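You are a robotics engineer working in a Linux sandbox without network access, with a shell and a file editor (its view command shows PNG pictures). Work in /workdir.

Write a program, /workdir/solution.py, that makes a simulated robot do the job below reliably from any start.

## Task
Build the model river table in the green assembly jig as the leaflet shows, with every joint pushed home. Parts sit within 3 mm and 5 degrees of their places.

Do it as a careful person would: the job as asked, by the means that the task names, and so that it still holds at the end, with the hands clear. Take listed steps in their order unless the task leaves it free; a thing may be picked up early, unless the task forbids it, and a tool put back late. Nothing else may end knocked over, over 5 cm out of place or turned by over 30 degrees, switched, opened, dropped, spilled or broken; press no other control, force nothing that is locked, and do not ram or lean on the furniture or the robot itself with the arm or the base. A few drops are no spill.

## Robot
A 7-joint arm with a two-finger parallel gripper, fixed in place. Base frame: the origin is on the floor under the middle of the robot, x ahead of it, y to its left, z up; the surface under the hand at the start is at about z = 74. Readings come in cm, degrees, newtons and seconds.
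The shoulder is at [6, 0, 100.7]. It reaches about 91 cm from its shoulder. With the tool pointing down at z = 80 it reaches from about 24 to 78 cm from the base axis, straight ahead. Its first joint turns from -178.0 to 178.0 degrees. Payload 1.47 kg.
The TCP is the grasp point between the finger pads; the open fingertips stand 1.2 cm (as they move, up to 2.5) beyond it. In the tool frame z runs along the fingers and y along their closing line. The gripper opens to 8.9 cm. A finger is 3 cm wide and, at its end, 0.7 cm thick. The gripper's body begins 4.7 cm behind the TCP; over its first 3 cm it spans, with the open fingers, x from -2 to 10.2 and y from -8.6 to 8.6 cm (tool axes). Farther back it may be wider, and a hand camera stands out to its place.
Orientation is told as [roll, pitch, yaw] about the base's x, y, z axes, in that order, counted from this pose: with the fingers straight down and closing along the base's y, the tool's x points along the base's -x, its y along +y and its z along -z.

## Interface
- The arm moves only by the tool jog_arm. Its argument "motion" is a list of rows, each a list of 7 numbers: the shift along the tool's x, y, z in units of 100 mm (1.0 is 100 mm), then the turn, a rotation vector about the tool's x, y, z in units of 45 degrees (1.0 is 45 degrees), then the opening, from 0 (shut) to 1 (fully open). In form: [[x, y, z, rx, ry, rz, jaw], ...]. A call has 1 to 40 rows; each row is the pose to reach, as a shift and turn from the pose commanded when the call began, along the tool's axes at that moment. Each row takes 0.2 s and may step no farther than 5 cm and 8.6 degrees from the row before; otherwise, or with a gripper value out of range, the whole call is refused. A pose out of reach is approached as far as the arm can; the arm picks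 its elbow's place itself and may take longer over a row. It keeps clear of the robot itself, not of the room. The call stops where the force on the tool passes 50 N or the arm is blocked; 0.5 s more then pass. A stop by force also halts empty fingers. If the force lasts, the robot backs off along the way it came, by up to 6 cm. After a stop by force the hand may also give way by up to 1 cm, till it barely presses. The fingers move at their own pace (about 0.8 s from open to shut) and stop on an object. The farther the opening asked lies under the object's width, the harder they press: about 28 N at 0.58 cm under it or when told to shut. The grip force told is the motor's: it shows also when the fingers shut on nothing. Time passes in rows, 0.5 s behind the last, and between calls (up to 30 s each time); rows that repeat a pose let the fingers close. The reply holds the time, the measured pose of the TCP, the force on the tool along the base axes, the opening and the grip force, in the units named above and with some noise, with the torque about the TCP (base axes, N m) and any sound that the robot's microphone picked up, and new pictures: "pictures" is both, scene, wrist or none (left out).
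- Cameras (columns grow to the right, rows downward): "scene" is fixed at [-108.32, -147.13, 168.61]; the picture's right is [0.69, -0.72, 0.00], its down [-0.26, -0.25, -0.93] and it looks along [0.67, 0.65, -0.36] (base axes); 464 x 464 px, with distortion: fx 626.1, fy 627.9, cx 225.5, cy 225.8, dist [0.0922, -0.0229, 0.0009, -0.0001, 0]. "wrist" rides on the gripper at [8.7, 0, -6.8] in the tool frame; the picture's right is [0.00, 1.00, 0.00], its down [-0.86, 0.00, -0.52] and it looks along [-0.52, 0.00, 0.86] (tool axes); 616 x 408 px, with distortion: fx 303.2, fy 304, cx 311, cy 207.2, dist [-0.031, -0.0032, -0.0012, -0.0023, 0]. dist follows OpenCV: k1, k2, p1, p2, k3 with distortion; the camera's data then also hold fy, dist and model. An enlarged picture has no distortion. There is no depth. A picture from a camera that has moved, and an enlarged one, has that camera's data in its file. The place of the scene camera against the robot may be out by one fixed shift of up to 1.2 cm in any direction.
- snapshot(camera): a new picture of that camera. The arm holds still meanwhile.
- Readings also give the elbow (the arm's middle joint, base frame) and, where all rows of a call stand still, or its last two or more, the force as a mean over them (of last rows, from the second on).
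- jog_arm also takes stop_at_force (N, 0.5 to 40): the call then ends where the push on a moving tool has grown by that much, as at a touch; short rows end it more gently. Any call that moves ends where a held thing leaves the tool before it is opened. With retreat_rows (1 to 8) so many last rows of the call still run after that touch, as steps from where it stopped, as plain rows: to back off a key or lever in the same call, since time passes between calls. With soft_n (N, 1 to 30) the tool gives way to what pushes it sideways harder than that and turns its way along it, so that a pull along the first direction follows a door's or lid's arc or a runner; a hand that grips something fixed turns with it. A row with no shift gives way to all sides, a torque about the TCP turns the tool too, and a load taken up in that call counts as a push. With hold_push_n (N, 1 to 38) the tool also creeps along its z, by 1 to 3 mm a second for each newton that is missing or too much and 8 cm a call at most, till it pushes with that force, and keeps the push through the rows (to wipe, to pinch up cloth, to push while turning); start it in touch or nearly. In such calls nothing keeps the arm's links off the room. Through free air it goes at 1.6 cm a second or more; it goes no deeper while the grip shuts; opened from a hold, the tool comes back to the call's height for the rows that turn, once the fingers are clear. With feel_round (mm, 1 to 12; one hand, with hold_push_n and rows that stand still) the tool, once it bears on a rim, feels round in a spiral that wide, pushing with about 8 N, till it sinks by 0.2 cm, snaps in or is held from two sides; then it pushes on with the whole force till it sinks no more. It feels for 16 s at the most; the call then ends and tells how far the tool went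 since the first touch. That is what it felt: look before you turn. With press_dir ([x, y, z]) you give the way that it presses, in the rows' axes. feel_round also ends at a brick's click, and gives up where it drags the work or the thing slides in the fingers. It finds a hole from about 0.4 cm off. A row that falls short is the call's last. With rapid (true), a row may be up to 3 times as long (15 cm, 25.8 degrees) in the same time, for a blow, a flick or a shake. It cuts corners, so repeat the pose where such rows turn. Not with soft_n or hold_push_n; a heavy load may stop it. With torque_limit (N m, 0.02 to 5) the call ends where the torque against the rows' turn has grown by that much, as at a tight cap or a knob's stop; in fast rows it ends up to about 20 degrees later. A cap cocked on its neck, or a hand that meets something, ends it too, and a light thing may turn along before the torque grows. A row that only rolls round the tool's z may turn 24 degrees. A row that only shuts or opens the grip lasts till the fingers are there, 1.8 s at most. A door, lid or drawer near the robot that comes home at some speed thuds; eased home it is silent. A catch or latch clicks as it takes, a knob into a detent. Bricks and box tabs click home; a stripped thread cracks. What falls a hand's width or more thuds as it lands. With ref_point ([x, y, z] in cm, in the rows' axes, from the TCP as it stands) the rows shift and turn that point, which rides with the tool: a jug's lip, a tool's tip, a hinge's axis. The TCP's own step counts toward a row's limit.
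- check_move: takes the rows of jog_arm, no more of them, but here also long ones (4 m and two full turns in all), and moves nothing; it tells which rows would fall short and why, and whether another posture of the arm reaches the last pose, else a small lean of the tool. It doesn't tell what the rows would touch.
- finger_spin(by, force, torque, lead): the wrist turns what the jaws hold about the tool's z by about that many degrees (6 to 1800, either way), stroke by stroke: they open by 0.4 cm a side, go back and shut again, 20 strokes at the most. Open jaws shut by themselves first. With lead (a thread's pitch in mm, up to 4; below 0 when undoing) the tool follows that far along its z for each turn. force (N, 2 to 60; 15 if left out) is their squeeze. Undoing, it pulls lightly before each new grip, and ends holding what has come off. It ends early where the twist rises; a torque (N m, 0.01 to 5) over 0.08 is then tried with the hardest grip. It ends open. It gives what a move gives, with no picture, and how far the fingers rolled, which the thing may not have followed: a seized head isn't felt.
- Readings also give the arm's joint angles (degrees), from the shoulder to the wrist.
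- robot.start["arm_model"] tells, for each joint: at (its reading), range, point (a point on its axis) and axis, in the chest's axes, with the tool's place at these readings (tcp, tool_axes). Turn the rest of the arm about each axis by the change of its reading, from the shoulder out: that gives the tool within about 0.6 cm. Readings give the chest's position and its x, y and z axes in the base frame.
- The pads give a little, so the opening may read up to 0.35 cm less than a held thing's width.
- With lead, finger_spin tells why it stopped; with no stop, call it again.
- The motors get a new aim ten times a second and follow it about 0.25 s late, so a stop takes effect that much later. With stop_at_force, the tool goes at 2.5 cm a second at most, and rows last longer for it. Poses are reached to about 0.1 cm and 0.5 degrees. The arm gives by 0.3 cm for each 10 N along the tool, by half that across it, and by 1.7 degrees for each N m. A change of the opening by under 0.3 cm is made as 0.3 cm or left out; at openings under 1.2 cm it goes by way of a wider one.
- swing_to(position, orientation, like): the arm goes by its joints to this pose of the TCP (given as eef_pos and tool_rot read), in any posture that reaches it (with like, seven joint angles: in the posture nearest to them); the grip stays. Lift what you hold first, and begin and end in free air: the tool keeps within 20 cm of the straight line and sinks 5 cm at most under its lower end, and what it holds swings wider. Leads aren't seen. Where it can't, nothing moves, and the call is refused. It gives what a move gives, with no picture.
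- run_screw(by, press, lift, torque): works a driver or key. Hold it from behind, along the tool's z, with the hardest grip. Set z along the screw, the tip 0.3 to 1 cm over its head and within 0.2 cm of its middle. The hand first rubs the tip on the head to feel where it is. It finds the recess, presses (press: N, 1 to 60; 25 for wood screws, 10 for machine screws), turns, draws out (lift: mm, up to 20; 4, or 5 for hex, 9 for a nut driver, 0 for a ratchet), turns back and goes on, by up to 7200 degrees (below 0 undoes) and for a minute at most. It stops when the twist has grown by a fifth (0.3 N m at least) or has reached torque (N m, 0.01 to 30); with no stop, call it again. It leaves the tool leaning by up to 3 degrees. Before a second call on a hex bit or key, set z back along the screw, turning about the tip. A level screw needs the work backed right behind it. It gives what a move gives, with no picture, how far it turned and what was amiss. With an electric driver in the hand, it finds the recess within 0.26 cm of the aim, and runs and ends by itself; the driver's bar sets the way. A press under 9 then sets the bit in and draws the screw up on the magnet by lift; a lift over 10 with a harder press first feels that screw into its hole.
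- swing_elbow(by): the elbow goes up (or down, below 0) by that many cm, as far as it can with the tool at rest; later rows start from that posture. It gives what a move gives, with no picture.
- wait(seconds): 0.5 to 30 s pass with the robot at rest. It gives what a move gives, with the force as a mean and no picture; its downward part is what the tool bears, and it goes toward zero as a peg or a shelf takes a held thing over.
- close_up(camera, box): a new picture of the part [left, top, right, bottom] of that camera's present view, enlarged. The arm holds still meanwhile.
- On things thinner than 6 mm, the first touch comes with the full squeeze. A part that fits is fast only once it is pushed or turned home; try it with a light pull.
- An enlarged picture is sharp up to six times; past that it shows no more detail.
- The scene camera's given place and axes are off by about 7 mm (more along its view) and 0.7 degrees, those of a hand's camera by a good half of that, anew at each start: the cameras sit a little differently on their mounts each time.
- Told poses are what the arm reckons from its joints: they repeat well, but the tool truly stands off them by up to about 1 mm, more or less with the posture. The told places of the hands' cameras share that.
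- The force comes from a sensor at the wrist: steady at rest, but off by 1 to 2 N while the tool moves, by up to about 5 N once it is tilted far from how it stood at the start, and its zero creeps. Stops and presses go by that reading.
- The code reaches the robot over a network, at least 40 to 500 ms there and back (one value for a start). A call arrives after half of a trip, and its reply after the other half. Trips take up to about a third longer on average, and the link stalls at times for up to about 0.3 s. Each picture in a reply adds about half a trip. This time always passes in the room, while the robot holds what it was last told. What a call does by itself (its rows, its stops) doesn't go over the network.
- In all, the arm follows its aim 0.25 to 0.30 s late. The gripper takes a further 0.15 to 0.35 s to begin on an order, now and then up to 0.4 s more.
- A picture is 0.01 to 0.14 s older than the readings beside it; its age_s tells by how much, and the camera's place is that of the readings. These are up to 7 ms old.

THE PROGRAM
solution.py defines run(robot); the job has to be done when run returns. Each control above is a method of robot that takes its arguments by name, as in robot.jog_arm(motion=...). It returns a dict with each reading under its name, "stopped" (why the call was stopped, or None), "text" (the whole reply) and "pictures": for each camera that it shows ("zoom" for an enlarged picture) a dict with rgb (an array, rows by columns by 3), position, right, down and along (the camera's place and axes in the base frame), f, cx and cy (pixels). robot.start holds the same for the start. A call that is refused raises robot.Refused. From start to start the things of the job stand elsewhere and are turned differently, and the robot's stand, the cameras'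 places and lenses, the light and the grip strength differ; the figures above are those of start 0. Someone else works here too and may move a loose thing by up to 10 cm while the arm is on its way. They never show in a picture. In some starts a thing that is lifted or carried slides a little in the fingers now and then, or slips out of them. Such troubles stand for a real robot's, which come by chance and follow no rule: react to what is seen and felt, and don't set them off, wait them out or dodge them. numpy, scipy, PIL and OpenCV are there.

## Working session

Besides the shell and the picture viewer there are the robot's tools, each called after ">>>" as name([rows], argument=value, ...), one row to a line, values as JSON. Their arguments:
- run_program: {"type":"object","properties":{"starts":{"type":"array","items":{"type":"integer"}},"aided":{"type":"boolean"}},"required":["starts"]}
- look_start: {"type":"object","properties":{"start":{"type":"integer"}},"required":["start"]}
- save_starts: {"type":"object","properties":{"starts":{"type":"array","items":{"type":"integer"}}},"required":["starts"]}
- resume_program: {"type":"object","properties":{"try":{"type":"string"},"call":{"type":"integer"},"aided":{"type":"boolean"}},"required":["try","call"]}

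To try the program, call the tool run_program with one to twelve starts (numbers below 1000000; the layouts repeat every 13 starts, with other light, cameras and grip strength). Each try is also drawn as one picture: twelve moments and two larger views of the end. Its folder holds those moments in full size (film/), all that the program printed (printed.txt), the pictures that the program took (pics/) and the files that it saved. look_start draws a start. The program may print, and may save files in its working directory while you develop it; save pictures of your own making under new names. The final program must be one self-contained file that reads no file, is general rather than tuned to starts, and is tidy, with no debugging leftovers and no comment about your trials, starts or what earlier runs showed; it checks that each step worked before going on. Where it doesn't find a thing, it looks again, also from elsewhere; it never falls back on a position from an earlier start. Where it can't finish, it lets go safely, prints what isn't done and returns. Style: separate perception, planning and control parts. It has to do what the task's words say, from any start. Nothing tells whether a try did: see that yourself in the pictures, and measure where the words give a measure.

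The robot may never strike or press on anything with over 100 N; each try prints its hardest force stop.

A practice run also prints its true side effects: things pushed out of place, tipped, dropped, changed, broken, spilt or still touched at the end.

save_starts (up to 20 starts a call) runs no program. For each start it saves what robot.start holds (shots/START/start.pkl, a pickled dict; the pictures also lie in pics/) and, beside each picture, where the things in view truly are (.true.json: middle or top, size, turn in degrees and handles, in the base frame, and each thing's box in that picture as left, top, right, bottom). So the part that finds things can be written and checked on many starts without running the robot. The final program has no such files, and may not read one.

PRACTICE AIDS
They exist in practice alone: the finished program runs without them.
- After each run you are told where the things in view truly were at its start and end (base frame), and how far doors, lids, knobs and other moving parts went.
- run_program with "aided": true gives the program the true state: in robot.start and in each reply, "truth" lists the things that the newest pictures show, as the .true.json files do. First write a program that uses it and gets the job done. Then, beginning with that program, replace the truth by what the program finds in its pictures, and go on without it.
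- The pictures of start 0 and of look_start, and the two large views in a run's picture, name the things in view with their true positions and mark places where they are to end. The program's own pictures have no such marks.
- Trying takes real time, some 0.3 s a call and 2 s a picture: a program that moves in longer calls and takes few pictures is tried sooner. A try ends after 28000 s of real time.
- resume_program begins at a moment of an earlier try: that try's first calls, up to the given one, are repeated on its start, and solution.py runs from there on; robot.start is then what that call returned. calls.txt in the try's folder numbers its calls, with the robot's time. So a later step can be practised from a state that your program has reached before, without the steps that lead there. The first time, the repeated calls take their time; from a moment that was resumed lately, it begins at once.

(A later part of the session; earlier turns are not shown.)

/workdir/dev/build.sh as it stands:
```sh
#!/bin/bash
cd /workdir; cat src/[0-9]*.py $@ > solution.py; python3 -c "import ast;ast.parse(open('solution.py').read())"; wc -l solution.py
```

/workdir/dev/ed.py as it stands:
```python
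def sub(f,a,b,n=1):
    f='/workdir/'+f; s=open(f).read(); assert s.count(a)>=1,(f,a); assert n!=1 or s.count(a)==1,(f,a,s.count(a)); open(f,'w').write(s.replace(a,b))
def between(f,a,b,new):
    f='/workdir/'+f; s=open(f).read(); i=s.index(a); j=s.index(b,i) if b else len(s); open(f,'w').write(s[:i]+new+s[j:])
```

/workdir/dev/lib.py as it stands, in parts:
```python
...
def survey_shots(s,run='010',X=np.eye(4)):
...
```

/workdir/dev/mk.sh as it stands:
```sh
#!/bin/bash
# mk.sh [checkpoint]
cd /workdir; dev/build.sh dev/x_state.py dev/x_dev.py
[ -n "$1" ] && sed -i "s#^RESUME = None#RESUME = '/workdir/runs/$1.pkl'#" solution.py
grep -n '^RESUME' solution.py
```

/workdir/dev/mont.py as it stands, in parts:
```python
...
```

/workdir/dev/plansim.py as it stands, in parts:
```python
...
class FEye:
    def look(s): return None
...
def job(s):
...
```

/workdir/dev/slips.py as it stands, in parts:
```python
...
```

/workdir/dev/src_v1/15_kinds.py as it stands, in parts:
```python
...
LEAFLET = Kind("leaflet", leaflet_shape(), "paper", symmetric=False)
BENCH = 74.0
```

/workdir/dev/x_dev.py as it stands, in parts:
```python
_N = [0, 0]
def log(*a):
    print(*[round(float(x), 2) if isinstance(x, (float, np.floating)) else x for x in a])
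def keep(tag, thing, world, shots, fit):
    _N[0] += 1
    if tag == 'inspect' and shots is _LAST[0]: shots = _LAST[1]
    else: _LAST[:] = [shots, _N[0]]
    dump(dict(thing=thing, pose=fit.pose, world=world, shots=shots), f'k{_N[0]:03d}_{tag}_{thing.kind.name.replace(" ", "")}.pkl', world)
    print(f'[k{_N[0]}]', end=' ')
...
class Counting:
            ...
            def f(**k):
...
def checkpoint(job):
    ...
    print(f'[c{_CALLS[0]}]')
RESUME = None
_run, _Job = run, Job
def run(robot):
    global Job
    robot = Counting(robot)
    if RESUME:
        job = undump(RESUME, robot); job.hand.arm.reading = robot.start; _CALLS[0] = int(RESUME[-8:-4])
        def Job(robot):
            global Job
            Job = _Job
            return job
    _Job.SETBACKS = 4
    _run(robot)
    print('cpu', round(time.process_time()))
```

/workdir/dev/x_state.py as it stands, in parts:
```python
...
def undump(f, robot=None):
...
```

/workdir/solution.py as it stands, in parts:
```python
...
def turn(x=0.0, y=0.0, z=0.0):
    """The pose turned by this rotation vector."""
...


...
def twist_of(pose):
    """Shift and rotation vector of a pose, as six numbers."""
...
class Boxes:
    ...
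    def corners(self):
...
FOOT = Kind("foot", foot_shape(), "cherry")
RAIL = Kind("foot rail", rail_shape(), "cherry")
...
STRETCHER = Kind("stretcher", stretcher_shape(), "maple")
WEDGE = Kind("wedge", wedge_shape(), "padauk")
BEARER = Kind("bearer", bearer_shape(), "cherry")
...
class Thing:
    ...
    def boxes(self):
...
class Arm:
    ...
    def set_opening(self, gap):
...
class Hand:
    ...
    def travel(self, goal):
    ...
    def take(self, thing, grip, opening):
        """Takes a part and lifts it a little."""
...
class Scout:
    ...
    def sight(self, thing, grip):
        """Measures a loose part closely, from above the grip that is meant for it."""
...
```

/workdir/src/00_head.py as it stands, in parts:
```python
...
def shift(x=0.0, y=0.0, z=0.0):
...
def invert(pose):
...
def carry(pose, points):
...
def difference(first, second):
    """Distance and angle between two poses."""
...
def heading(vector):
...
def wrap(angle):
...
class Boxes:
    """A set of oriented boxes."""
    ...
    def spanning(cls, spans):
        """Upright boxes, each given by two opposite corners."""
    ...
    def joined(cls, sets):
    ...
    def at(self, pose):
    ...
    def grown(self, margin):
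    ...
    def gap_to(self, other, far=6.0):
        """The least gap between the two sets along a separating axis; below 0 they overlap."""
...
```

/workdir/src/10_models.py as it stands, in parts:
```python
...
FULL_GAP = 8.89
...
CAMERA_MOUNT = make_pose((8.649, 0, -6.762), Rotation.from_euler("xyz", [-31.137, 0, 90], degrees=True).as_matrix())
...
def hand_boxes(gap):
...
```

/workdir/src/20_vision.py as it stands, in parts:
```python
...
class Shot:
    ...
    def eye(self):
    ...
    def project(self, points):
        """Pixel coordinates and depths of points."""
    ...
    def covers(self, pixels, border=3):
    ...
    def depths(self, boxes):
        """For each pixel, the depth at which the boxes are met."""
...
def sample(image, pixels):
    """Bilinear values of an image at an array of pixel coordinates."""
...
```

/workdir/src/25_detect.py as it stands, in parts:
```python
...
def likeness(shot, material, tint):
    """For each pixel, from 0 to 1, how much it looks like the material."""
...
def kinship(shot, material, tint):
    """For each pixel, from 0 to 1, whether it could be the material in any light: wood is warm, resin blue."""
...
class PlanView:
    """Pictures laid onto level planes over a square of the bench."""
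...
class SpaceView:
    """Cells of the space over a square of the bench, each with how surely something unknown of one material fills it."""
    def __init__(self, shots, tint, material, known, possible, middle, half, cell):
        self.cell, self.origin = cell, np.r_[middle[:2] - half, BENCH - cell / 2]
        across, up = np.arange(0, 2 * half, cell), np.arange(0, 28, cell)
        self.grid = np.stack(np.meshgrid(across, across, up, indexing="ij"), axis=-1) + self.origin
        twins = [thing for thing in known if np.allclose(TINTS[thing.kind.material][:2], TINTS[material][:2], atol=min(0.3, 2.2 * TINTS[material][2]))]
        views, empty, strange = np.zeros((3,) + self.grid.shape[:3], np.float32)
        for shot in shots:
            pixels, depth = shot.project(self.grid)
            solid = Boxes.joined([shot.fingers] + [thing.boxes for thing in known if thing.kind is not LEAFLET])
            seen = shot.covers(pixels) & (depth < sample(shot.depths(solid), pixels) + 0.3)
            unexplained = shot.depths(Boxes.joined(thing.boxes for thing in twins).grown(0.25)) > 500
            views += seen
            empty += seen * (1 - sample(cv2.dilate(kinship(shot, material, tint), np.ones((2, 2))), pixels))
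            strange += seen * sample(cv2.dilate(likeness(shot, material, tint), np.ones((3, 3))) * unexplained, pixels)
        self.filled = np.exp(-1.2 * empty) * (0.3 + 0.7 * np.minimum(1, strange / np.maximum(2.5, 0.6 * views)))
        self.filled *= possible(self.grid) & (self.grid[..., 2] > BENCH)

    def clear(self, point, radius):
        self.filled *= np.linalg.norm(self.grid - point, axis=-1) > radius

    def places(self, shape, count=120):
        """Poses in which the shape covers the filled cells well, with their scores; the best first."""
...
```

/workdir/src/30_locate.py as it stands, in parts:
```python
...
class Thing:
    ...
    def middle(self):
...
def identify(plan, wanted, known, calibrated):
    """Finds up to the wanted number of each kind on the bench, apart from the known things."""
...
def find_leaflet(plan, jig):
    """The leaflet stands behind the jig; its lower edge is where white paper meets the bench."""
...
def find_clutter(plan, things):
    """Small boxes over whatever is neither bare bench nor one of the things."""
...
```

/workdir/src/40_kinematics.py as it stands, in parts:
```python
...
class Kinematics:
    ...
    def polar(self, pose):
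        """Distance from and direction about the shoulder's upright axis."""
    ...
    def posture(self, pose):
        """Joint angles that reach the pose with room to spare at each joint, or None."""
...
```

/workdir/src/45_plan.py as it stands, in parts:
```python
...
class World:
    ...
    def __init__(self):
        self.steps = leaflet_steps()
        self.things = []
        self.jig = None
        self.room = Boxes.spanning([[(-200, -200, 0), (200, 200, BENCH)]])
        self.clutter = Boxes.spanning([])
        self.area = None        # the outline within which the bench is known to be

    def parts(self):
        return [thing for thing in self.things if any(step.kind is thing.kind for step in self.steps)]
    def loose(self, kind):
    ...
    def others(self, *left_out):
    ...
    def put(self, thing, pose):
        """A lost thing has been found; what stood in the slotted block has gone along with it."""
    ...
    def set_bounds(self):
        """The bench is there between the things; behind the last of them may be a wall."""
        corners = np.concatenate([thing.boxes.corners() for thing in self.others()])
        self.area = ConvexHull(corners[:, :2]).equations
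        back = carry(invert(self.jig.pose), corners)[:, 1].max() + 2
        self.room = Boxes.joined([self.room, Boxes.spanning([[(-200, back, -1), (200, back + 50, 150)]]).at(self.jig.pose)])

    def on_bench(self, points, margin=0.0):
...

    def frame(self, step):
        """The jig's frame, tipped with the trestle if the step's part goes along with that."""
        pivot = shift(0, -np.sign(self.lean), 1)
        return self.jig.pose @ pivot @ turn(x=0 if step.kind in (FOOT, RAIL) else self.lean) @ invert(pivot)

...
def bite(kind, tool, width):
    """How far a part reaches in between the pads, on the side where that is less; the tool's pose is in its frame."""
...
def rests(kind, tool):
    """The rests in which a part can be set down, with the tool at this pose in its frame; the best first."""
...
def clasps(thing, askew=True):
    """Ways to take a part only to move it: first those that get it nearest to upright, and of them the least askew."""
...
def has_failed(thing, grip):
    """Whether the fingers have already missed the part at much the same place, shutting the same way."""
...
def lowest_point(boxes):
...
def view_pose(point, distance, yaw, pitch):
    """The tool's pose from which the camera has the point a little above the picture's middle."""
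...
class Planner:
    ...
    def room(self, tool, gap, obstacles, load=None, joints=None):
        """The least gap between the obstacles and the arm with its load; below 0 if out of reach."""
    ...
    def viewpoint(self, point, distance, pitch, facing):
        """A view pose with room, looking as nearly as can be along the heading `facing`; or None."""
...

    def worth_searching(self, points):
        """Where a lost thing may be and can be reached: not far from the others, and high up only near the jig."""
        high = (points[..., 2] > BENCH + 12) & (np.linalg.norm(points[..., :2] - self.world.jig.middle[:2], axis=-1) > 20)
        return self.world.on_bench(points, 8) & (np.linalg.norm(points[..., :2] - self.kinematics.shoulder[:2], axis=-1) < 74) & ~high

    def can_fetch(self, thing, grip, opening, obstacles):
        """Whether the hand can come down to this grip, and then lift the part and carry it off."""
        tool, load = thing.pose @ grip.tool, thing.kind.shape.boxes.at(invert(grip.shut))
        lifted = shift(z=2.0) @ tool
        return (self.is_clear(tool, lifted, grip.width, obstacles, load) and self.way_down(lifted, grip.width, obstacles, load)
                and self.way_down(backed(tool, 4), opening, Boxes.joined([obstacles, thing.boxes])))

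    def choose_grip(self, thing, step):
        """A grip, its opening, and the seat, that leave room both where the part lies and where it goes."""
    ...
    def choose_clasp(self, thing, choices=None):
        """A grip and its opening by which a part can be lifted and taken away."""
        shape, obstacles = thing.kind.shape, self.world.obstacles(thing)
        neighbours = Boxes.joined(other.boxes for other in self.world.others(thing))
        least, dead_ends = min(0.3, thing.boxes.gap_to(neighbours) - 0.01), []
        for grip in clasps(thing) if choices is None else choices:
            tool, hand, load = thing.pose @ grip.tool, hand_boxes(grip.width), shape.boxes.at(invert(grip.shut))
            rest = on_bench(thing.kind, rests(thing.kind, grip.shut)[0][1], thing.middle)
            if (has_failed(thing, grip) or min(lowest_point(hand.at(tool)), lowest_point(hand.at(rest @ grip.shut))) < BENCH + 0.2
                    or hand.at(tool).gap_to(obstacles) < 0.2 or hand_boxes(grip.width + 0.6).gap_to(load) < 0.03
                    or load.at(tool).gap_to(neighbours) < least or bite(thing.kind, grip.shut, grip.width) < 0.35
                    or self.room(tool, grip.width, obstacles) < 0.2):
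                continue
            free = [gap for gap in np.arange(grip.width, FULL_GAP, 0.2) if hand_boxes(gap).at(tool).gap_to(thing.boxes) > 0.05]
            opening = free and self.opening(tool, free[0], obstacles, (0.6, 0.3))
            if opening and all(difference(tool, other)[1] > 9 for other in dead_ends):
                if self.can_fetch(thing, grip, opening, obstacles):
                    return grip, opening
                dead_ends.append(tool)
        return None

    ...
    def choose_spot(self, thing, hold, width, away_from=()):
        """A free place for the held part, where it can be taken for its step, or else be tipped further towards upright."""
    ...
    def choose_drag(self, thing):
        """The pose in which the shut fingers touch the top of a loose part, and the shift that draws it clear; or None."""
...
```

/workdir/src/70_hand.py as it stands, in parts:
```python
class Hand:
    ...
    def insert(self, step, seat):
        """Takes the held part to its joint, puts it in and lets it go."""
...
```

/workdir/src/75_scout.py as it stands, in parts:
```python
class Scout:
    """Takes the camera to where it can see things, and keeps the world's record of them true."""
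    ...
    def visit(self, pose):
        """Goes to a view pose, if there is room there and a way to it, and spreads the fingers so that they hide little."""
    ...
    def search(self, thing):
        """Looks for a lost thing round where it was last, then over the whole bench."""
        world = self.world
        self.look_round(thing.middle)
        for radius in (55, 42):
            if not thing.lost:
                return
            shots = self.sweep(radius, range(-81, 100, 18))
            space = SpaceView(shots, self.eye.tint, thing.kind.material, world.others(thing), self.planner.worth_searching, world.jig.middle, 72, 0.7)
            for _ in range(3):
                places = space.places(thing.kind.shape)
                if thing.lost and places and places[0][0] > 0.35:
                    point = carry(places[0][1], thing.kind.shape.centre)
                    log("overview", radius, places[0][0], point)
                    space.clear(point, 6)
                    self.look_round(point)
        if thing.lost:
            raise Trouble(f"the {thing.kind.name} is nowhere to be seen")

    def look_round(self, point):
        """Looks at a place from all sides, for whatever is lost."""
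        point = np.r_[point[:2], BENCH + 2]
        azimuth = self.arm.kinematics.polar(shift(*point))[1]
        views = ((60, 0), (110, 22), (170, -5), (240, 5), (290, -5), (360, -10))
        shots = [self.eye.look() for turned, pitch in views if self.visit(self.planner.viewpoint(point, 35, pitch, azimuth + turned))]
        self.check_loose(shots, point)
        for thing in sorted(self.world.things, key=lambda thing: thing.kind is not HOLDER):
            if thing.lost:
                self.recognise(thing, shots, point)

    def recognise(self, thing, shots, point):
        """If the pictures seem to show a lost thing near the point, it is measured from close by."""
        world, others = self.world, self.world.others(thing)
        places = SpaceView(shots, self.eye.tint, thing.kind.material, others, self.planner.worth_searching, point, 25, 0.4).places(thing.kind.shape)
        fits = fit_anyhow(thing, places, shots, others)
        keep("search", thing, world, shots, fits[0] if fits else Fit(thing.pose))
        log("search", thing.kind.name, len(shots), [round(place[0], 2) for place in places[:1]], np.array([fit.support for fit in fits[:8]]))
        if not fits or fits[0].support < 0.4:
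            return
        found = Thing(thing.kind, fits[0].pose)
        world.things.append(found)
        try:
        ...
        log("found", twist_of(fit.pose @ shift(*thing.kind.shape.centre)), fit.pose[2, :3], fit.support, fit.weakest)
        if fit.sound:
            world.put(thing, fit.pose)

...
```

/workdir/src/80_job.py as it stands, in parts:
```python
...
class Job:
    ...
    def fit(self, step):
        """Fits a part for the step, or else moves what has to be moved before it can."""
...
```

```bash
cd /workdir && python3 - <<'E'
import sys; sys.path.insert(0,'dev')
from ed import *
between('src/45_plan.py','    def worth_searching(self, points):','    def can_fetch(','''    def views_round(self, point, count):
        """View poses from well apart round a point, as steep as the reach allows; in the order in which the wrist turns."""
        obstacles, azimuth, chosen = self.world.obstacles(), self.kinematics.polar(shift(*point))[1], []
        for pitch, facing in itertools.product((22, -5, -20, -33), range(90, 450, 15)):
            pose = view_pose(point, 35, azimuth + facing, pitch)
            apart = [difference(pose @ CAMERA_MOUNT, other @ CAMERA_MOUNT)[0] > 17 for other in chosen]
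            if len(chosen) < count and all(apart) and self.room(pose, FULL_GAP, obstacles) > 1.5:
                chosen.append(pose)
        return sorted(chosen, key=lambda pose: self.kinematics.posture(pose)[6])

''')
sub('src/45_plan.py','''    def frame(self, step):''','''    def worth_searching(self, points):
        """Where a lost thing may be: not far from the others, before the wall, and high up only near the jig."""
        local = carry(invert(self.jig.pose), points)
        high = (local[..., 2] > 11) & (np.linalg.norm(local[..., :2], axis=-1) > 20)
        return self.on_bench(points, 11) & (local[..., 1] < self.back) & ~high

    def frame(self, step):''')
sub('src/45_plan.py','''        back = carry(invert(self.jig.pose), corners)[:, 1].max() + 2
        self.room = Boxes.joined([self.room, Boxes.spanning([[(-200, back, -1), (200, back + 50, 150)]]).at(self.jig.pose)])''','''        self.back = carry(invert(self.jig.pose), corners)[:, 1].max() + 2
        self.room = Boxes.joined([self.room, Boxes.spanning([[(-200, self.back, -1), (200, self.back + 50, 150)]]).at(self.jig.pose)])''')
sub('src/45_plan.py','''        self.area = None        # the outline within which the bench is known to be
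''','''        self.area = None        # the outline within which the bench is known to be
        self.back = None        # how far behind the jig's middle it is known to go on
''')
sub('src/75_scout.py','''        azimuth = self.arm.kinematics.polar(shift(*point))[1]
        views = ((60, 0), (110, 22), (170, -5), (240, 5), (290, -5), (360, -10))
        shots = [self.eye.look() for turned, pitch in views if self.visit(self.planner.viewpoint(point, 35, pitch, azimuth + turned))]
''','''        shots = [self.eye.look() for pose in self.planner.views_round(point, 6) if self.visit(pose)]
''')
s=open('src/75_scout.py').read().replace('self.planner.worth_searching','world.worth_searching'); open('src/75_scout.py','w').write(s)
E
cd dev; cat > t55.py <<'E'
from plansim import *
for s in (4,5,10,9):
    j=job(s); w=j.world; pl=j.planner
    for t in w.things:
        r,az=pl.kinematics.polar(shift(*t.middle))
        if (r>74 or s==9) and t.kind is not LEAFLET:
            point=np.r_[t.middle[:2],BENCH+2]
            ps=pl.views_round(point,6); e=[(p@CAMERA_MOUNT)[:3,3]-point for p in ps]
            print(s,t.kind.name,round(r),[(round(wrap(heading(v)-az)),round(np.degrees(np.arccos(v[2]/35)))) for v in e])
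E
python3 t55.py; ls ../runs/033_start18/c*.pkl | head -3;  ls ../runs/029_start4/c*.pkl | head -3
```

```text
4 bearer 77 [(150, 32), (165, 60), (120, 60), (-30, 5), (-135, 60), (-150, 32)]
4 walnut half 84 [(150, 47), (-165, 47)]
5 foot 86 [(150, 47), (-165, 47)]
5 wedge 75 [(150, 32), (165, 60), (120, 60), (-45, 5), (-135, 60), (-150, 32)]
10 bearer 78 [(165, 47), (120, 47), (-30, 5), (-150, 47)]
10 bearer 84 [(150, 47), (-165, 47)]
9 jig 45 [(135, 32), (75, 32), (15, 32), (-45, 32), (-90, 5), (-165, 32)]
9 walnut half 49 [(135, 32), (75, 32), (15, 32), (-45, 32), (-90, 5), (-150, 32)]
9 walnut half 64 [(150, 32), (90, 32), (105, 60), (-90, 47), (-90, 5), (-150, 32)]
9 foot rail 35 [(135, 32), (75, 32), (15, 32), (-45, 32), (-90, 5), (-165, 32)]
9 foot 57 [(105, 32), (45, 32), (-45, 32), (-90, 47), (-90, 5), (-150, 32)]
9 bearer 42 [(135, 32), (75, 32), (15, 32), (-45, 32), (-90, 5), (-165, 32)]
9 foot 45 [(135, 32), (75, 32), (15, 32), (-45, 32), (-90, 5), (-165, 32)]
9 river 56 [(135, 32), (75, 32), (15, 32), (-45, 32), (-90, 5), (-150, 32)]
9 bearer 49 [(135, 32), (75, 32), (15, 32), (-45, 32), (-90, 5), (-165, 32)]
9 slotted block 62 [(135, 32), (75, 32), (90, 60), (-90, 47), (-90, 5), (-150, 32)]
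9 stretcher 28 [(135, 32), (75, 32), (15, 32), (-45, 32), (-90, 5), (-165, 32)]
9 leg 58 [(105, 32), (45, 32), (-45, 32), (-90, 47), (-90, 5), (-150, 32)]
9 leg 61 [(165, 47), (120, 32), (60, 32), (-90, 47), (-90, 5), (-150, 32)]
9 wedge 63 [(135, 32), (75, 32), (105, 60), (-90, 47), (-90, 5), (-150, 32)]
9 wedge 66 [(150, 32), (90, 32), (105, 60), (-105, 47), (-90, 5), (-150, 32)]
../runs/033_start18/c0093.pkl
../runs/033_start18/c0142.pkl
../runs/033_start18/c0173.pkl
../runs/029_start4/c0090.pkl
../runs/029_start4/c0122.pkl
../runs/029_start4/c0153.pkl
```

```bash
cd /workdir && python3 - <<'E'
import sys; sys.path.insert(0,'dev')
from ed import *
sub('src/45_plan.py','''        for pitch, facing in itertools.product((22, -5, -20, -33), range(90, 450, 15)):
            pose = view_pose(point, 35, azimuth + facing, pitch)
            apart = [difference(pose @ CAMERA_MOUNT, other @ CAMERA_MOUNT)[0] > 17 for other in chosen]
''','''        for distance, pitch, facing in itertools.product((35, 25, 48), (22, -5, -20, -33), range(90, 450, 15)):
            pose = view_pose(point, distance, azimuth + facing, pitch)
            apart = [difference(pose @ CAMERA_MOUNT, other @ CAMERA_MOUNT)[0] > distance / 2 - 1 for other in chosen]
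''')
E
cd dev; sed -i 's/v\[2\]\/35/v[2]\/np.linalg.norm(v)/; s/(4,5,10,9)/(4,5,10)/' t55.py; python3 t55.py
cat > x_t1.py <<'E'
def _test(self):
    w,pl,hand,scout=self.world,self.planner,self.hand,self.scout
    w.back=carry(invert(w.jig.pose),np.concatenate([t.boxes.corners() for t in w.others()]))[:,1].max()+2
    def attempt(f,*a):
        try: f(*a); return True
        except Exception as e: print('Setback',e); isinstance(e,Trouble) or log(traceback.format_exc()[-1500:]); return False
        finally: checkpoint(self)
    def find(t,d):
        true=t.pose; t.pose=shift(*d)@t.pose; t.lost=True
        print('==== TEST search',t.kind.name,d); attempt(scout.search,t); print('RESULT',t.lost,t.middle-carry(true,t.kind.shape.centre),difference(t.pose,true)[1])
        if t.lost: t.pose,t.lost=true,False
    foot=max(w.loose(FOOT),key=lambda t:pl.kinematics.polar(t.pose)[0])
    find(foot,(5,4))
    bearer=w.loose(BEARER)[0]
    find(bearer,(-5,45))
    wedge=w.loose(WEDGE)[0]
    print('==== TEST wedge drop')
    clasp=pl.choose_clasp(wedge); scout.sight(wedge,clasp[0]); hand.take(wedge,*pl.choose_clasp(wedge))
    spot=pl.choose_spot(wedge,hand.hold,hand.width)
    hand.travel(shift(z=5)@spot@turn(x=15)@invert(hand.hold)); hand.arm.set_opening(3); hand.arm.set_opening(0); attempt(hand.check_hold,False)
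    for _ in range(6):
        if hand.held: attempt(self.put_away)
        elif wedge.lost: attempt(scout.search,wedge)
        elif wedge.pose[2,2]>0.99: break
        else: attempt(self.relocate,wedge)
    if not wedge.lost and (c:=pl.choose_grip(wedge,w.steps[6])): attempt(scout.sight,wedge,c[0])
    print('RESULT wedge',wedge.lost,wedge.middle,wedge.pose[2,:3])
    for t in w.loose(BEARER)+w.loose(FOOT)+w.loose(RAIL)+w.loose(STRETCHER):
        if d:=pl.choose_drag(t):
            print('==== TEST drag',t.kind.name,d[1][:2,3],d[0][:3,2]); want=d[1]@t.pose
            attempt(hand.drag,t,*d); attempt(scout.search,t); print('RESULT',t.lost,twist_of(invert(want)@t.pose)); break
    return False
Job.build=_test
E
cd ..; dev/build.sh dev/x_state.py dev/x_dev.py dev/x_t1.py; sed -i "s#^RESUME = None#RESUME = '/workdir/runs/033_start18/c0093.pkl'#" solution.py
```

```text
4 bearer 77 [(150, 32), (165, 60), (120, 60), (-30, 5), (-150, 60), (-150, 32)]
4 walnut half 84 [(150, 47), (135, 60), (-135, 60), (-165, 60), (-165, 47)]
5 foot 86 [(150, 47), (135, 60), (-135, 60), (-165, 60), (-165, 47)]
5 wedge 75 [(150, 32), (165, 60), (120, 60), (-45, 5), (-150, 60), (-150, 32)]
10 bearer 78 [(165, 47), (165, 60), (120, 47), (120, 60), (-30, 5), (-150, 47)]
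10 bearer 84 [(150, 47), (150, 60), (-135, 60), (-150, 60), (-165, 47)]
2515 solution.py
```

>>> resume_program(try="033_start18", call=93)

```text
start 18: the program ran to its end; ended at 713 s after 289 calls; force stops 0; side effects: none; picture: runs/037_start18/film.png
truly, at the start (base frame, cm): table foot middle [53.7, 10.9, 75.3], turned -124.0 degrees; table leg middle [69.2, 27.2, 80.5], turned -46.0 degrees; tusk wedge middle [76.4, 19.8, 77.4], turned -46.0 degrees; top bearer middle [60.6, 14.1, 75.6], turned 44.0 degrees; walnut top half middle [29.1, 44.6, 74.8], turned 47.0 degrees; table foot middle [84.8, 34.9, 75.3], turned -123.0 degrees; table leg middle [72.7, 23.6, 80.5], turned -46.0 degrees; tusk wedge middle [79.4, 16.7, 77.4], turned -46.0 degrees; top bearer middle [62.9, -0.4, 75.6], turned -119.0 degrees; walnut top half middle [20.7, 70.8, 74.8], turned -141.0 degrees; foot rail middle [42.9, 28.6, 75.0], turned -42.0 degrees; slotted stretcher middle [34.5, 23.0, 75.1], turned 147.0 degrees; resin river middle [30.2, 63.7, 74.8], turned 43.0 degrees; slotted block middle [74.4, 21.8, 75.0], turned -46.0 degrees
truly, at the end (base frame, cm): table foot middle [53.7, 10.9, 75.3], turned -124.0 degrees; table leg middle [69.2, 27.2, 80.5], turned -46.0 degrees; tusk wedge middle [14.1, 47.3, 74.3], turned 36.0 degrees; top bearer middle [60.6, 14.1, 75.6], turned 44.0 degrees; walnut top half middle [29.1, 44.6, 74.8], turned 47.0 degrees; table foot middle [84.8, 34.9, 75.3], turned -123.0 degrees; table leg middle [72.7, 23.6, 80.5], turned -46.0 degrees; tusk wedge middle [79.4, 16.7, 77.4], turned -46.0 degrees; top bearer middle [61.4, -1.4, 75.6], turned -119.0 degrees; walnut top half middle [20.7, 70.8,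 74.8], turned -141.0 degrees; foot rail middle [42.9, 28.6, 75.0], turned -42.0 degrees; slotted stretcher middle [34.5, 23.0, 75.1], turned 147.0 degrees; resin river middle [30.2, 63.7, 74.8], turned 43.0 degrees
ue
         ~^^^^
  File "solution.py", line 2379, in relocate
    self.scout.sight(thing, self.planner.choose_clasp(thing)[0])
                            ~~~~~~~~~~~~~~~~~~~~~~~~~~~~~~~~^^^
TypeError: 'NoneType' object is not subscriptable

[c316]
==== relocate wedge t 570.5
Setback 'NoneType' object is not subscriptable
Traceback (most recent call last):
  File "solution.py", line 2487, in attempt
    try: f(*a); return True
         ~^^^^
  File "solution.py", line 2379, in relocate
    self.scout.sight(thing, self.planner.choose_clasp(thing)[0])
                            ~~~~~~~~~~~~~~~~~~~~~~~~~~~~~~~~^^^
TypeError: 'NoneType' object is not subscriptable

[c316]
==== relocate wedge t 570.5
Setback 'NoneType' object is not subscriptable
Traceback (most recent call last):
  File "solution.py", line 2487, in attempt
    try: f(*a); return True
         ~^^^^
  File "solution.py", line 2379, in relocate
    self.scout.sight(thing, self.planner.choose_clasp(thing)[0])
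                            ~~~~~~~~~~~~~~~~~~~~~~~~~~~~~~~~^^^
TypeError: 'NoneType' object is not subscriptable

[c316]
==== relocate wedge t 570.5
Setback 'NoneType' object is not subscriptable
Traceback (most recent call last):
  File "solution.py", line 2487, in attempt
    try: f(*a); return True
         ~^^^^
  File "solution.py", line 2379, in relocate
    self.scout.sight(thing, self.planner.choose_clasp(thing)[0])
                            ~~~~~~~~~~~~~~~~~~~~~~~~~~~~~~~~^^^
TypeError: 'NoneType' object is not subscriptable

[c316]
RESULT wedge False [14.1  47.28 74.3 ] [ 0. -1. -0.]
==== TEST drag bearer [-1.73 -1.  ] [ 0.  0. -1.]
stopped: stopped in row 13: the force on the tool changed by as much as was asked; the commanded pose now lies on the row's line, as far along as the tool got 0.94 0.1 [0.4, -0.5, 1.0] 0.0
touch [ 0.01  0.    0.06  0.    0.   -0.1 ] [0.4, -0.5, 1.0]
dragged [-0.11 -0.08  0.05  0.2  -0.2   0.  ] [2.1, 0.4, 4.2]
[c330]
loose foot 0.7 0.6 656.2 0.03
loose bearer 0.74 0.61 866.6 0.04
[k11] search bearer 6 [np.float32(0.94)] [0.75 0.75 0.75 0.75 0.75 0.25]
[k12] found [ 61.29  -1.38  75.53  -0.29   0.36 -29.23] [-0.   -0.01  1.  ] 0.82 0.79
[c378]
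RESULT False [ -0.15  -0.14   0.    -0.27  -0.55 179.96]
Not done: fitting a foot, fitting a foot, fitting a foot rail, fitting a leg, fitting a leg, fitting a stretcher, fitting a wedge, fitting a wedge, fitting a bearer, fitting a bearer, fitting a walnut half, fitting a walnut half, fitting a river
cpu 100
```

```bash
cd /workdir; head -40 runs/037_start18/printed.txt | cut -c1-190; cd dev; cat > t56.py <<'E'
from lib import *
j=undump('../runs/037_start18/c0316.pkl'); w=j.world; pl=j.planner
t=min(w.loose(WEDGE),key=lambda t:t.pose[2,2]); print(t.middle,pl.kinematics.polar(t.pose),t.pose[:3,:3],sorted((round(t.boxes.gap_to(o.boxes,30),1),o.kind.name) for o in w.others(t))[:3])
thing=t; self=pl
shape, obstacles = thing.kind.shape, self.world.obstacles(thing)
neighbours = Boxes.joined(other.boxes for other in self.world.others(thing))
least=min(0.3, thing.boxes.gap_to(neighbours) - 0.01)
c=collections.Counter()
for grip in clasps(thing):
    tool, hand, load = thing.pose @ grip.tool, hand_boxes(grip.width), shape.boxes.at(invert(grip.shut))
    rest = on_bench(thing.kind, rests(thing.kind, grip.shut)[0][1], thing.middle)
    r=(lowest_point(hand.at(tool)) < BENCH + 0.2, lowest_point(hand.at(rest @ grip.shut)) < BENCH + 0.2,
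                    hand.at(tool).gap_to(obstacles) < 0.2 , hand_boxes(grip.width + 0.6).gap_to(load) < 0.03,
                    load.at(tool).gap_to(neighbours) < least , bite(thing.kind, grip.shut, grip.width) < 0.35)
    c[tuple(map(int,r))]+=1
print(c)
E
python3 t56.py
```

```text
==== TEST search foot (5, 4)
[k1] search foot 2 [np.float32(0.69)] [0.76 0.76 0.76 0.64 0.63 0.63 0.5  0.39]
[k2] found [ 84.71  34.83  75.21  -0.01   0.03 -32.61] [-0. -0.  1.] 0.94 0.89
[c124]
RESULT False [ 0.25 -0.09 -0.09] 179.85300628774982
==== TEST search bearer (-5, 45)
loose slotted block 0.89 0.73 217.8 0.33
[k3] search bearer 6 [np.float32(0.48)] [0.42 0.41 0.4  0.29 0.32 0.26 0.22 0.26]
[k4] found [ 71.32  23.15  81.38  -2.71 -98.56  68.45] [ 0.69 -0.72 -0.01] 0.55 0.16
overview 55 0.89 [63.27  0.39 75.74]
loose foot 0.73 0.67 664.8 0.13
loose bearer 0.71 0.65 874.0 0.18
[k5] search bearer 6 [np.float32(0.94)] [0.72 0.72 0.72 0.72 0.71 0.27]
[k6] found [ 62.81  -0.43  75.52   0.13  -0.01 150.81] [0. 0. 1.] 0.81 0.77
[c243]
RESULT False [ 0.11 -0.08 -0.03] 0.09803789135301869
==== TEST wedge drop
[k7] sight wedge [ 0.16  0.09 -0.   -0.07  0.08  0.08] 0.86 0.77
at grip wedge 1.23 2.1 True [ 0.01 -0.   -0.01  0.06 -0.1   0.06] 0.87 0.66 [ 0.04 -0.08 -0.01 -1.13 -0.03  0.06]
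shut 0.68 0.7 28.2 [0.3, -0.4, 0.1]
[k8] hold [ 0.01  0.02  0.01 -0.04 -0.01 -0.07] 0.85 0.71
Setback the wedge slipped out of the fingers
[c271]
loose walnut half 0.83 0.68 782.0 0.21
loose walnut half 0.75 0.62 537.0 0.2
loose stretcher 0.77 0.49 456.2 0.27
loose river 0.73 0.6 426.25 0.26
[k9] search wedge 6 [np.float32(0.83)] [0.8  0.8  0.77 0.76 0.56 0.53 0.34]
[k10] found [ 14.1   47.28  74.3  -86.73 -28.3   28.29] [ 0. -1. -0.] 0.8 0.65
[c316]
==== relocate wedge t 570.5
Setback 'NoneType' object is not subscriptable
Traceback (most recent call last):
  File "solution.py", line 2487, in attempt
    try: f(*a); return True
         ~^^^^
  File "solution.py", line 2379, in relocate
    self.scout.sight(thing, self.planner.choose_clasp(thing)[0])
                            ~~~~~~~~~~~~~~~~~~~~~~~~~~~~~~~~^^^
TypeError: 'NoneType' object is not subscriptable
[14.099 47.276 74.303] (np.float64(46.18172744046737), np.float64(77.96121369333169)) [[ 0.808  0.    -0.59 ]
 [ 0.59   0.     0.808]
 [ 0.    -1.    -0.   ]] [(np.float64(6.7), 'river'), (np.float64(6.9), 'walnut half'), (np.float64(8.5), 'walnut half')]
Counter({(1, 1, 1, 0, 0, 0): 8015, (1, 1, 1, 1, 0, 0): 7399, (1, 0, 1, 0, 0, 0): 1855, (1, 0, 1, 1, 0, 0): 567, (1, 1, 1, 1, 0, 1): 364})
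```

```bash
cd /workdir && for r in 033_start19 034_start16 035_start21 035_start22 036_start22 037_start18; do python3 - $r <<'E'
import sys,glob,os,numpy as np,re
r='runs/'+sys.argv[1]
cs=sorted(glob.glob(r+'/c*.pkl')); n=[int(c[-8:-4]) for c in cs]; t=[os.path.getmtime(c) for c in cs]
calls=[l.split() for l in open(r+'/calls.txt') if re.match(r'\s*\d',l)]
sim={int(c[0]):float(c[1]) for c in calls}
print(r,'calls',n[-1]-n[0],'real',round(t[-1]-t[0]),'sim',round(sim[n[-1]]-sim[n[0]]),'pics',len(glob.glob(r+'/pics/*.png')),'closeups',sum(c[3]=='close_up' for c in calls[n[0]:n[-1]]))
E
done; ls -l --time-style=full-iso runs/037_start18/*.pkl | awk '{print $7,$9}' | sort | head -30; uptime
```

```text
runs/033_start19 calls 1019 real 1660 sim 1588 pics 407 closeups 232
runs/034_start16 calls 1015 real 1812 sim 1667 pics 378 closeups 240
runs/035_start21 calls 1042 real 2029 sim 1492 pics 432 closeups 254
runs/035_start22 calls 1083 real 2750 sim 2092 pics 437 closeups 256
runs/036_start22 calls 783 real 2099 sim 1662 pics 314 closeups 197
runs/037_start18 calls 254 real 645 sim 503 pics 73 closeups 17
06:15:56.441525073 runs/037_start18/k001_search_foot.pkl
06:16:49.050294926 runs/037_start18/k002_found_foot.pkl
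06:16:49.053420901 runs/037_start18/c0124.pkl
06:18:05.875406254 runs/037_start18/k003_search_bearer.pkl
06:18:56.706524288 runs/037_start18/k004_found_bearer.pkl
06:21:26.938622011 runs/037_start18/k005_search_bearer.pkl
06:22:08.578133529 runs/037_start18/k006_found_bearer.pkl
06:22:09.631091458 runs/037_start18/c0243.pkl
06:22:20.753406681 runs/037_start18/k007_sight_wedge.pkl
06:22:40.790839820 runs/037_start18/k008_hold_wedge.pkl
06:23:03.636952943 runs/037_start18/c0271.pkl
06:24:02.485080253 runs/037_start18/k009_search_wedge.pkl
06:24:42.765082179 runs/037_start18/k010_found_wedge.pkl
06:24:56.121474358 runs/037_start18/c0316.pkl
06:25:43.909085102 runs/037_start18/c0330.pkl
06:26:49.110009023 runs/037_start18/k011_search_bearer.pkl
06:27:33.991612242 runs/037_start18/k012_found_bearer.pkl
06:27:33.996774110 runs/037_start18/c0378.pkl
 06:29:33 up 12:49,  0 users,  load average: 0.17, 0.18, 0.44
```

```bash
cd /workdir && for r in runs/029* runs/030* runs/033* runs/035*; do echo $r $(ls -l --time-style=full-iso $r/c0*.pkl $r/c1*.pkl 2>/dev/null | awk '{print substr($7,1,8)}' | sed -n '1p;$p'); done
```

```text
runs/029_start12 01:00:14 01:17:35
runs/029_start4 01:00:14 01:21:12
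runs/030_start17 01:35:55 02:09:10
runs/030_start23 01:36:00 02:01:42
runs/033_start16 02:23:12 02:37:17
runs/033_start18 02:23:30 02:56:12
runs/033_start19 02:23:30 02:51:10
runs/035_start21 04:00:30 04:34:19
runs/035_start22 04:00:57 04:46:46
```

```bash
cd /workdir && free -g | head -2; ls runs/035_start21 | grep -v "^[kc][0-9]"; du -sh runs/035_start21; python3 - <<'E'
import sys; sys.path.insert(0,'dev')
from ed import *
sub('src/45_plan.py','''            if (has_failed(thing, grip) or min(lowest_point(hand.at(tool)), lowest_point(hand.at(rest @ grip.shut))) < BENCH + 0.2
''','''            if (has_failed(thing, grip) or min(lowest_point(hand.at(tool)) - floor, lowest_point(hand.at(rest @ grip.shut)) - BENCH) < 0.2
''')
sub('src/45_plan.py','''        least, dead_ends = min(0.3, thing.boxes.gap_to(neighbours) - 0.01), []
''','''        least, floor = min(0.3, thing.boxes.gap_to(neighbours) - 0.01), min(BENCH, carry(thing.pose, shape.vertices)[:, 2].min())
        dead_ends = []
''')
sub('src/45_plan.py','''        self.room = Boxes.spanning([[(-200, -200, 0), (200, 200, BENCH)]])''','''        self.room = Boxes.spanning([[(-200, -200, 0), (200, 200, BENCH - 0.15)]])''')
sub('src/75_scout.py','''        if fit.sound:
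            world.put(thing, fit.pose)''','''        if fit.sound and fit.weakest > 0.22:
            world.put(thing, fit.pose)''')
sub('dev/x_dev.py','''_N = [0, 0]
''','''_N = [0, 0]
import builtins
def print(*a, **k):
    if __name__ not in ('lib', '__main__'):
        with open('log.txt', 'a') as h: builtins.print(*a, **k, file=h)
        if not str(a[0]).startswith(('Setback', 'The table', 'Not done', 'cpu', 'RESULT')): return
    builtins.print(*a, **k)
''')
E
grep -n "__name__" dev/x_*.py; grep -n "printed" dev/*.py | cut -c1-120; cd dev; python3 - <<'E'
from lib import *
j=undump('../runs/037_start18/c0316.pkl'); w=j.world; pl=j.planner
w.room.centres[0,2]-=0.15
t=min(w.loose(WEDGE),key=lambda t:t.pose[2,2]); c=pl.choose_clasp(t); print(c[0].cost,c[1],(t.pose@c[0].tool)[:3,2],bite(WEDGE,c[0].shut,c[0].width)); print(pl.choose_spot(t,invert(c[0].shut),c[0].width))
E
```

```text
               total        used        free      shared  buff/cache   available
Mem:               3           0           3           0           0           3
calls.txt
film
film.png
pics
printed.txt
solution.py
537M	runs/035_start21
dev/x_dev.py:4:    if __name__ not in ('lib', '__main__'):
dev/x_state.py:11:        if isinstance(o, type) and _G.get(o.__name__) is o and o.__module__ == _G['__name__']: return ('class', o.__name__)
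dev/slips.py:2:for f in sorted(glob.glob('/workdir/runs/0[2-9]*/printed.txt')):
7.2 3.151 [ 0.438 -0.6   -0.669] 0.605021529013984
[[ 0.994 -0.107  0.    13.5  ]
 [ 0.107  0.994  0.    47.51 ]
 [ 0.     0.     1.    74.   ]
 [ 0.     0.     0.     1.   ]]
```

```bash
cd /workdir/dev && cat surv.py | head -30; cat > t57.py <<'E'
import resource
rss=lambda t:print(t,resource.getrusage(0).ru_maxrss//1024)
from lib import *
rss('import')
j=undump('../runs/037_start18/c0316.pkl'); w=j.world
shots=survey_shots(5)[0]; print(len(shots)); rss('shots')
plan=PlanView(shots[:8],j.hand.eye.tint,w.jig.middle,72)
f=identify(plan,Scout.ON_THE_BENCH,[w.jig],False); print(len(f)); rss('identify')
find_clutter(plan,w.things); find_leaflet(plan,w.jig.pose); rss('clutter')
del plan
s=SpaceView(shots[:11],j.hand.eye.tint,'cherry',w.others(),w.worth_searching,w.jig.middle,72,0.7); rss('space')
s.places(FOOT.shape); rss('places')
E
python3 t57.py
```

```text
# offline replay of the survey's stock-taking from a run's pictures
from lib import *
import json,os,lib
def run_shots(run,n=9):
    fs=sorted(glob.glob(f'/workdir/runs/{run}/pics/*_wrist.json'),key=lambda f:int(os.path.basename(f).split('_')[0]))
    out=[]
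    for f in fs[:n+4]:
        p=json.load(open(f)); p['rgb']=cv2.imread(f[:-5]+'.png')[...,::-1].copy(); out.append(Shot(p,np.eye(4),8.88))
    return out[0],[s for s in out[1:] if s.eye[2]>120][-8:]
L=[]
lib.log=lambda *a: L.append(a)
def stock(run):
    first,shots=run_shots(run); tint=bench_tint(first); s=int(run.split('start')[1])%13
    j=undump(sorted(glob.glob(f'/workdir/runs/{run}/c0*.pkl'))[0]); w=j.world; sc=j.scout
    tw=true_world(s)[0] if s<12 else None
    plan=PlanView(shots,tint,w.jig.middle,72)
    for leeway in (False,True):
        if leeway:
            for x in shots: x.pose=x.told@j.hand.eye.mount_error
        L.clear(); t0=time.time(); sc.take_stock(plan,leeway)
        errs=[min((np.linalg.norm(t.middle-o.middle) for o in tw.things if o.kind is t.kind)) for t in w.things] if tw else [0]
        print(run,len(shots),'missing',[k.name for k in sc.missing()],'err',np.round(errs,1).tolist(),round(time.time()-t0))
        print('     ',' '.join(f'{a[1][:3]}:{a[3]:.2f}/{a[4]:.2f}/{a[5]:.2f}' for a in L))
if __name__=='__main__':
    for run in sys.argv[1:]: stock(run)
import 125
9
shots 125Traceback (most recent call last):
  File "/workdir/dev/t57.py", line 8, in <module>
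    f=identify(plan,Scout.ON_THE_BENCH,[w.jig],False); print(len(f)); rss('identify')
  File "<string>", line 904, in identify
NameError: name 'log' is not defined
```

```bash
cd /workdir/dev && sed -i "s/^rss('import')/import lib; lib.log=lambda *a:None; rss('import')/; s/^shots=survey/w.back=40; shots=survey/" t57.py; python3 t57.py; cat /sys/fs/cgroup/memory.max 2>/dev/null; free -m
```

```text
import 126
9
shots 126
7
identify 182
clutter 184
space 713
places 713
               total        used        free      shared  buff/cache   available
Mem:            3984         344        3464          13         423        3640
Swap:              0           0           0
```

```bash
cd /workdir && python3 - <<'E'
import sys; sys.path.insert(0,'dev')
from ed import *
between('src/25_detect.py','''        views, empty, strange = np.zeros(''','''    def clear(self''','''        solid = [thing.boxes for thing in known if thing.kind is not LEAFLET]
        views, empty, strange = np.zeros((3,) + self.grid.shape[:3], np.float32)
        for shot in shots:
            unexplained = shot.depths(Boxes.joined(thing.boxes for thing in twins).grown(0.25)) > 500
            maps = np.dstack([shot.depths(Boxes.joined([shot.fingers] + solid)),
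                              cv2.dilate(kinship(shot, material, tint), np.ones((2, 2))),
                              cv2.dilate(likeness(shot, material, tint), np.ones((3, 3))) * unexplained])
            for k, slab in enumerate(self.grid):
                pixels, depth = shot.project(slab)
                farthest, akin, like = sample(maps, pixels).transpose(2, 0, 1)
                seen = shot.covers(pixels) & (depth < farthest + 0.3)
                views[k] += seen
                empty[k] += seen * (1 - akin)
                strange[k] += seen * like
        self.filled = np.exp(-1.2 * empty) * (0.3 + 0.7 * np.minimum(1, strange / np.maximum(2.5, 0.6 * views)))
        self.filled *= np.array([possible(slab) & (slab[..., 2] > BENCH) for slab in self.grid])

''')
sub('dev/x_dev.py',"print('cpu', round(time.process_time()))","import resource; print('cpu', round(time.process_time()), 'MB', resource.getrusage(0).ru_maxrss//1024)")
E
sed -i 's#runs/0\[2-9\]\*/printed.txt#runs/0[3-9]*/log.txt#' dev/slips.py; cd dev; time python3 t57.py; cd ..; cat > dev/summ.sh <<'E'
#!/bin/bash
cd /workdir; for r in runs/$1*; do echo -n "${r#runs/}: "; awk '/^==== /{printf " |%s",($2=="step"?$3:substr($2,1,1) substr($3,1,2))} /^down /{if($2>0.15)printf " %s",$2} /^pushed/{printf "p%s",$2} /^pressed/{printf " P"} /^wedge down/{printf " %s",substr($3,1,1)} /^Setback/{printf " SB"} /^spot None/{printf " none"} /^The table/{printf " BUILT"}' $r/log.txt; echo; done
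E
chmod +x dev/summ.sh; dev/mk.sh
```

```text
import 126
9
shots 126
7
identify 184
clutter 185
space 243
places 275
2494 solution.py
2481:RESUME = None
real	0m24.312s
user	0m26.224s
sys	0m0.563s
```

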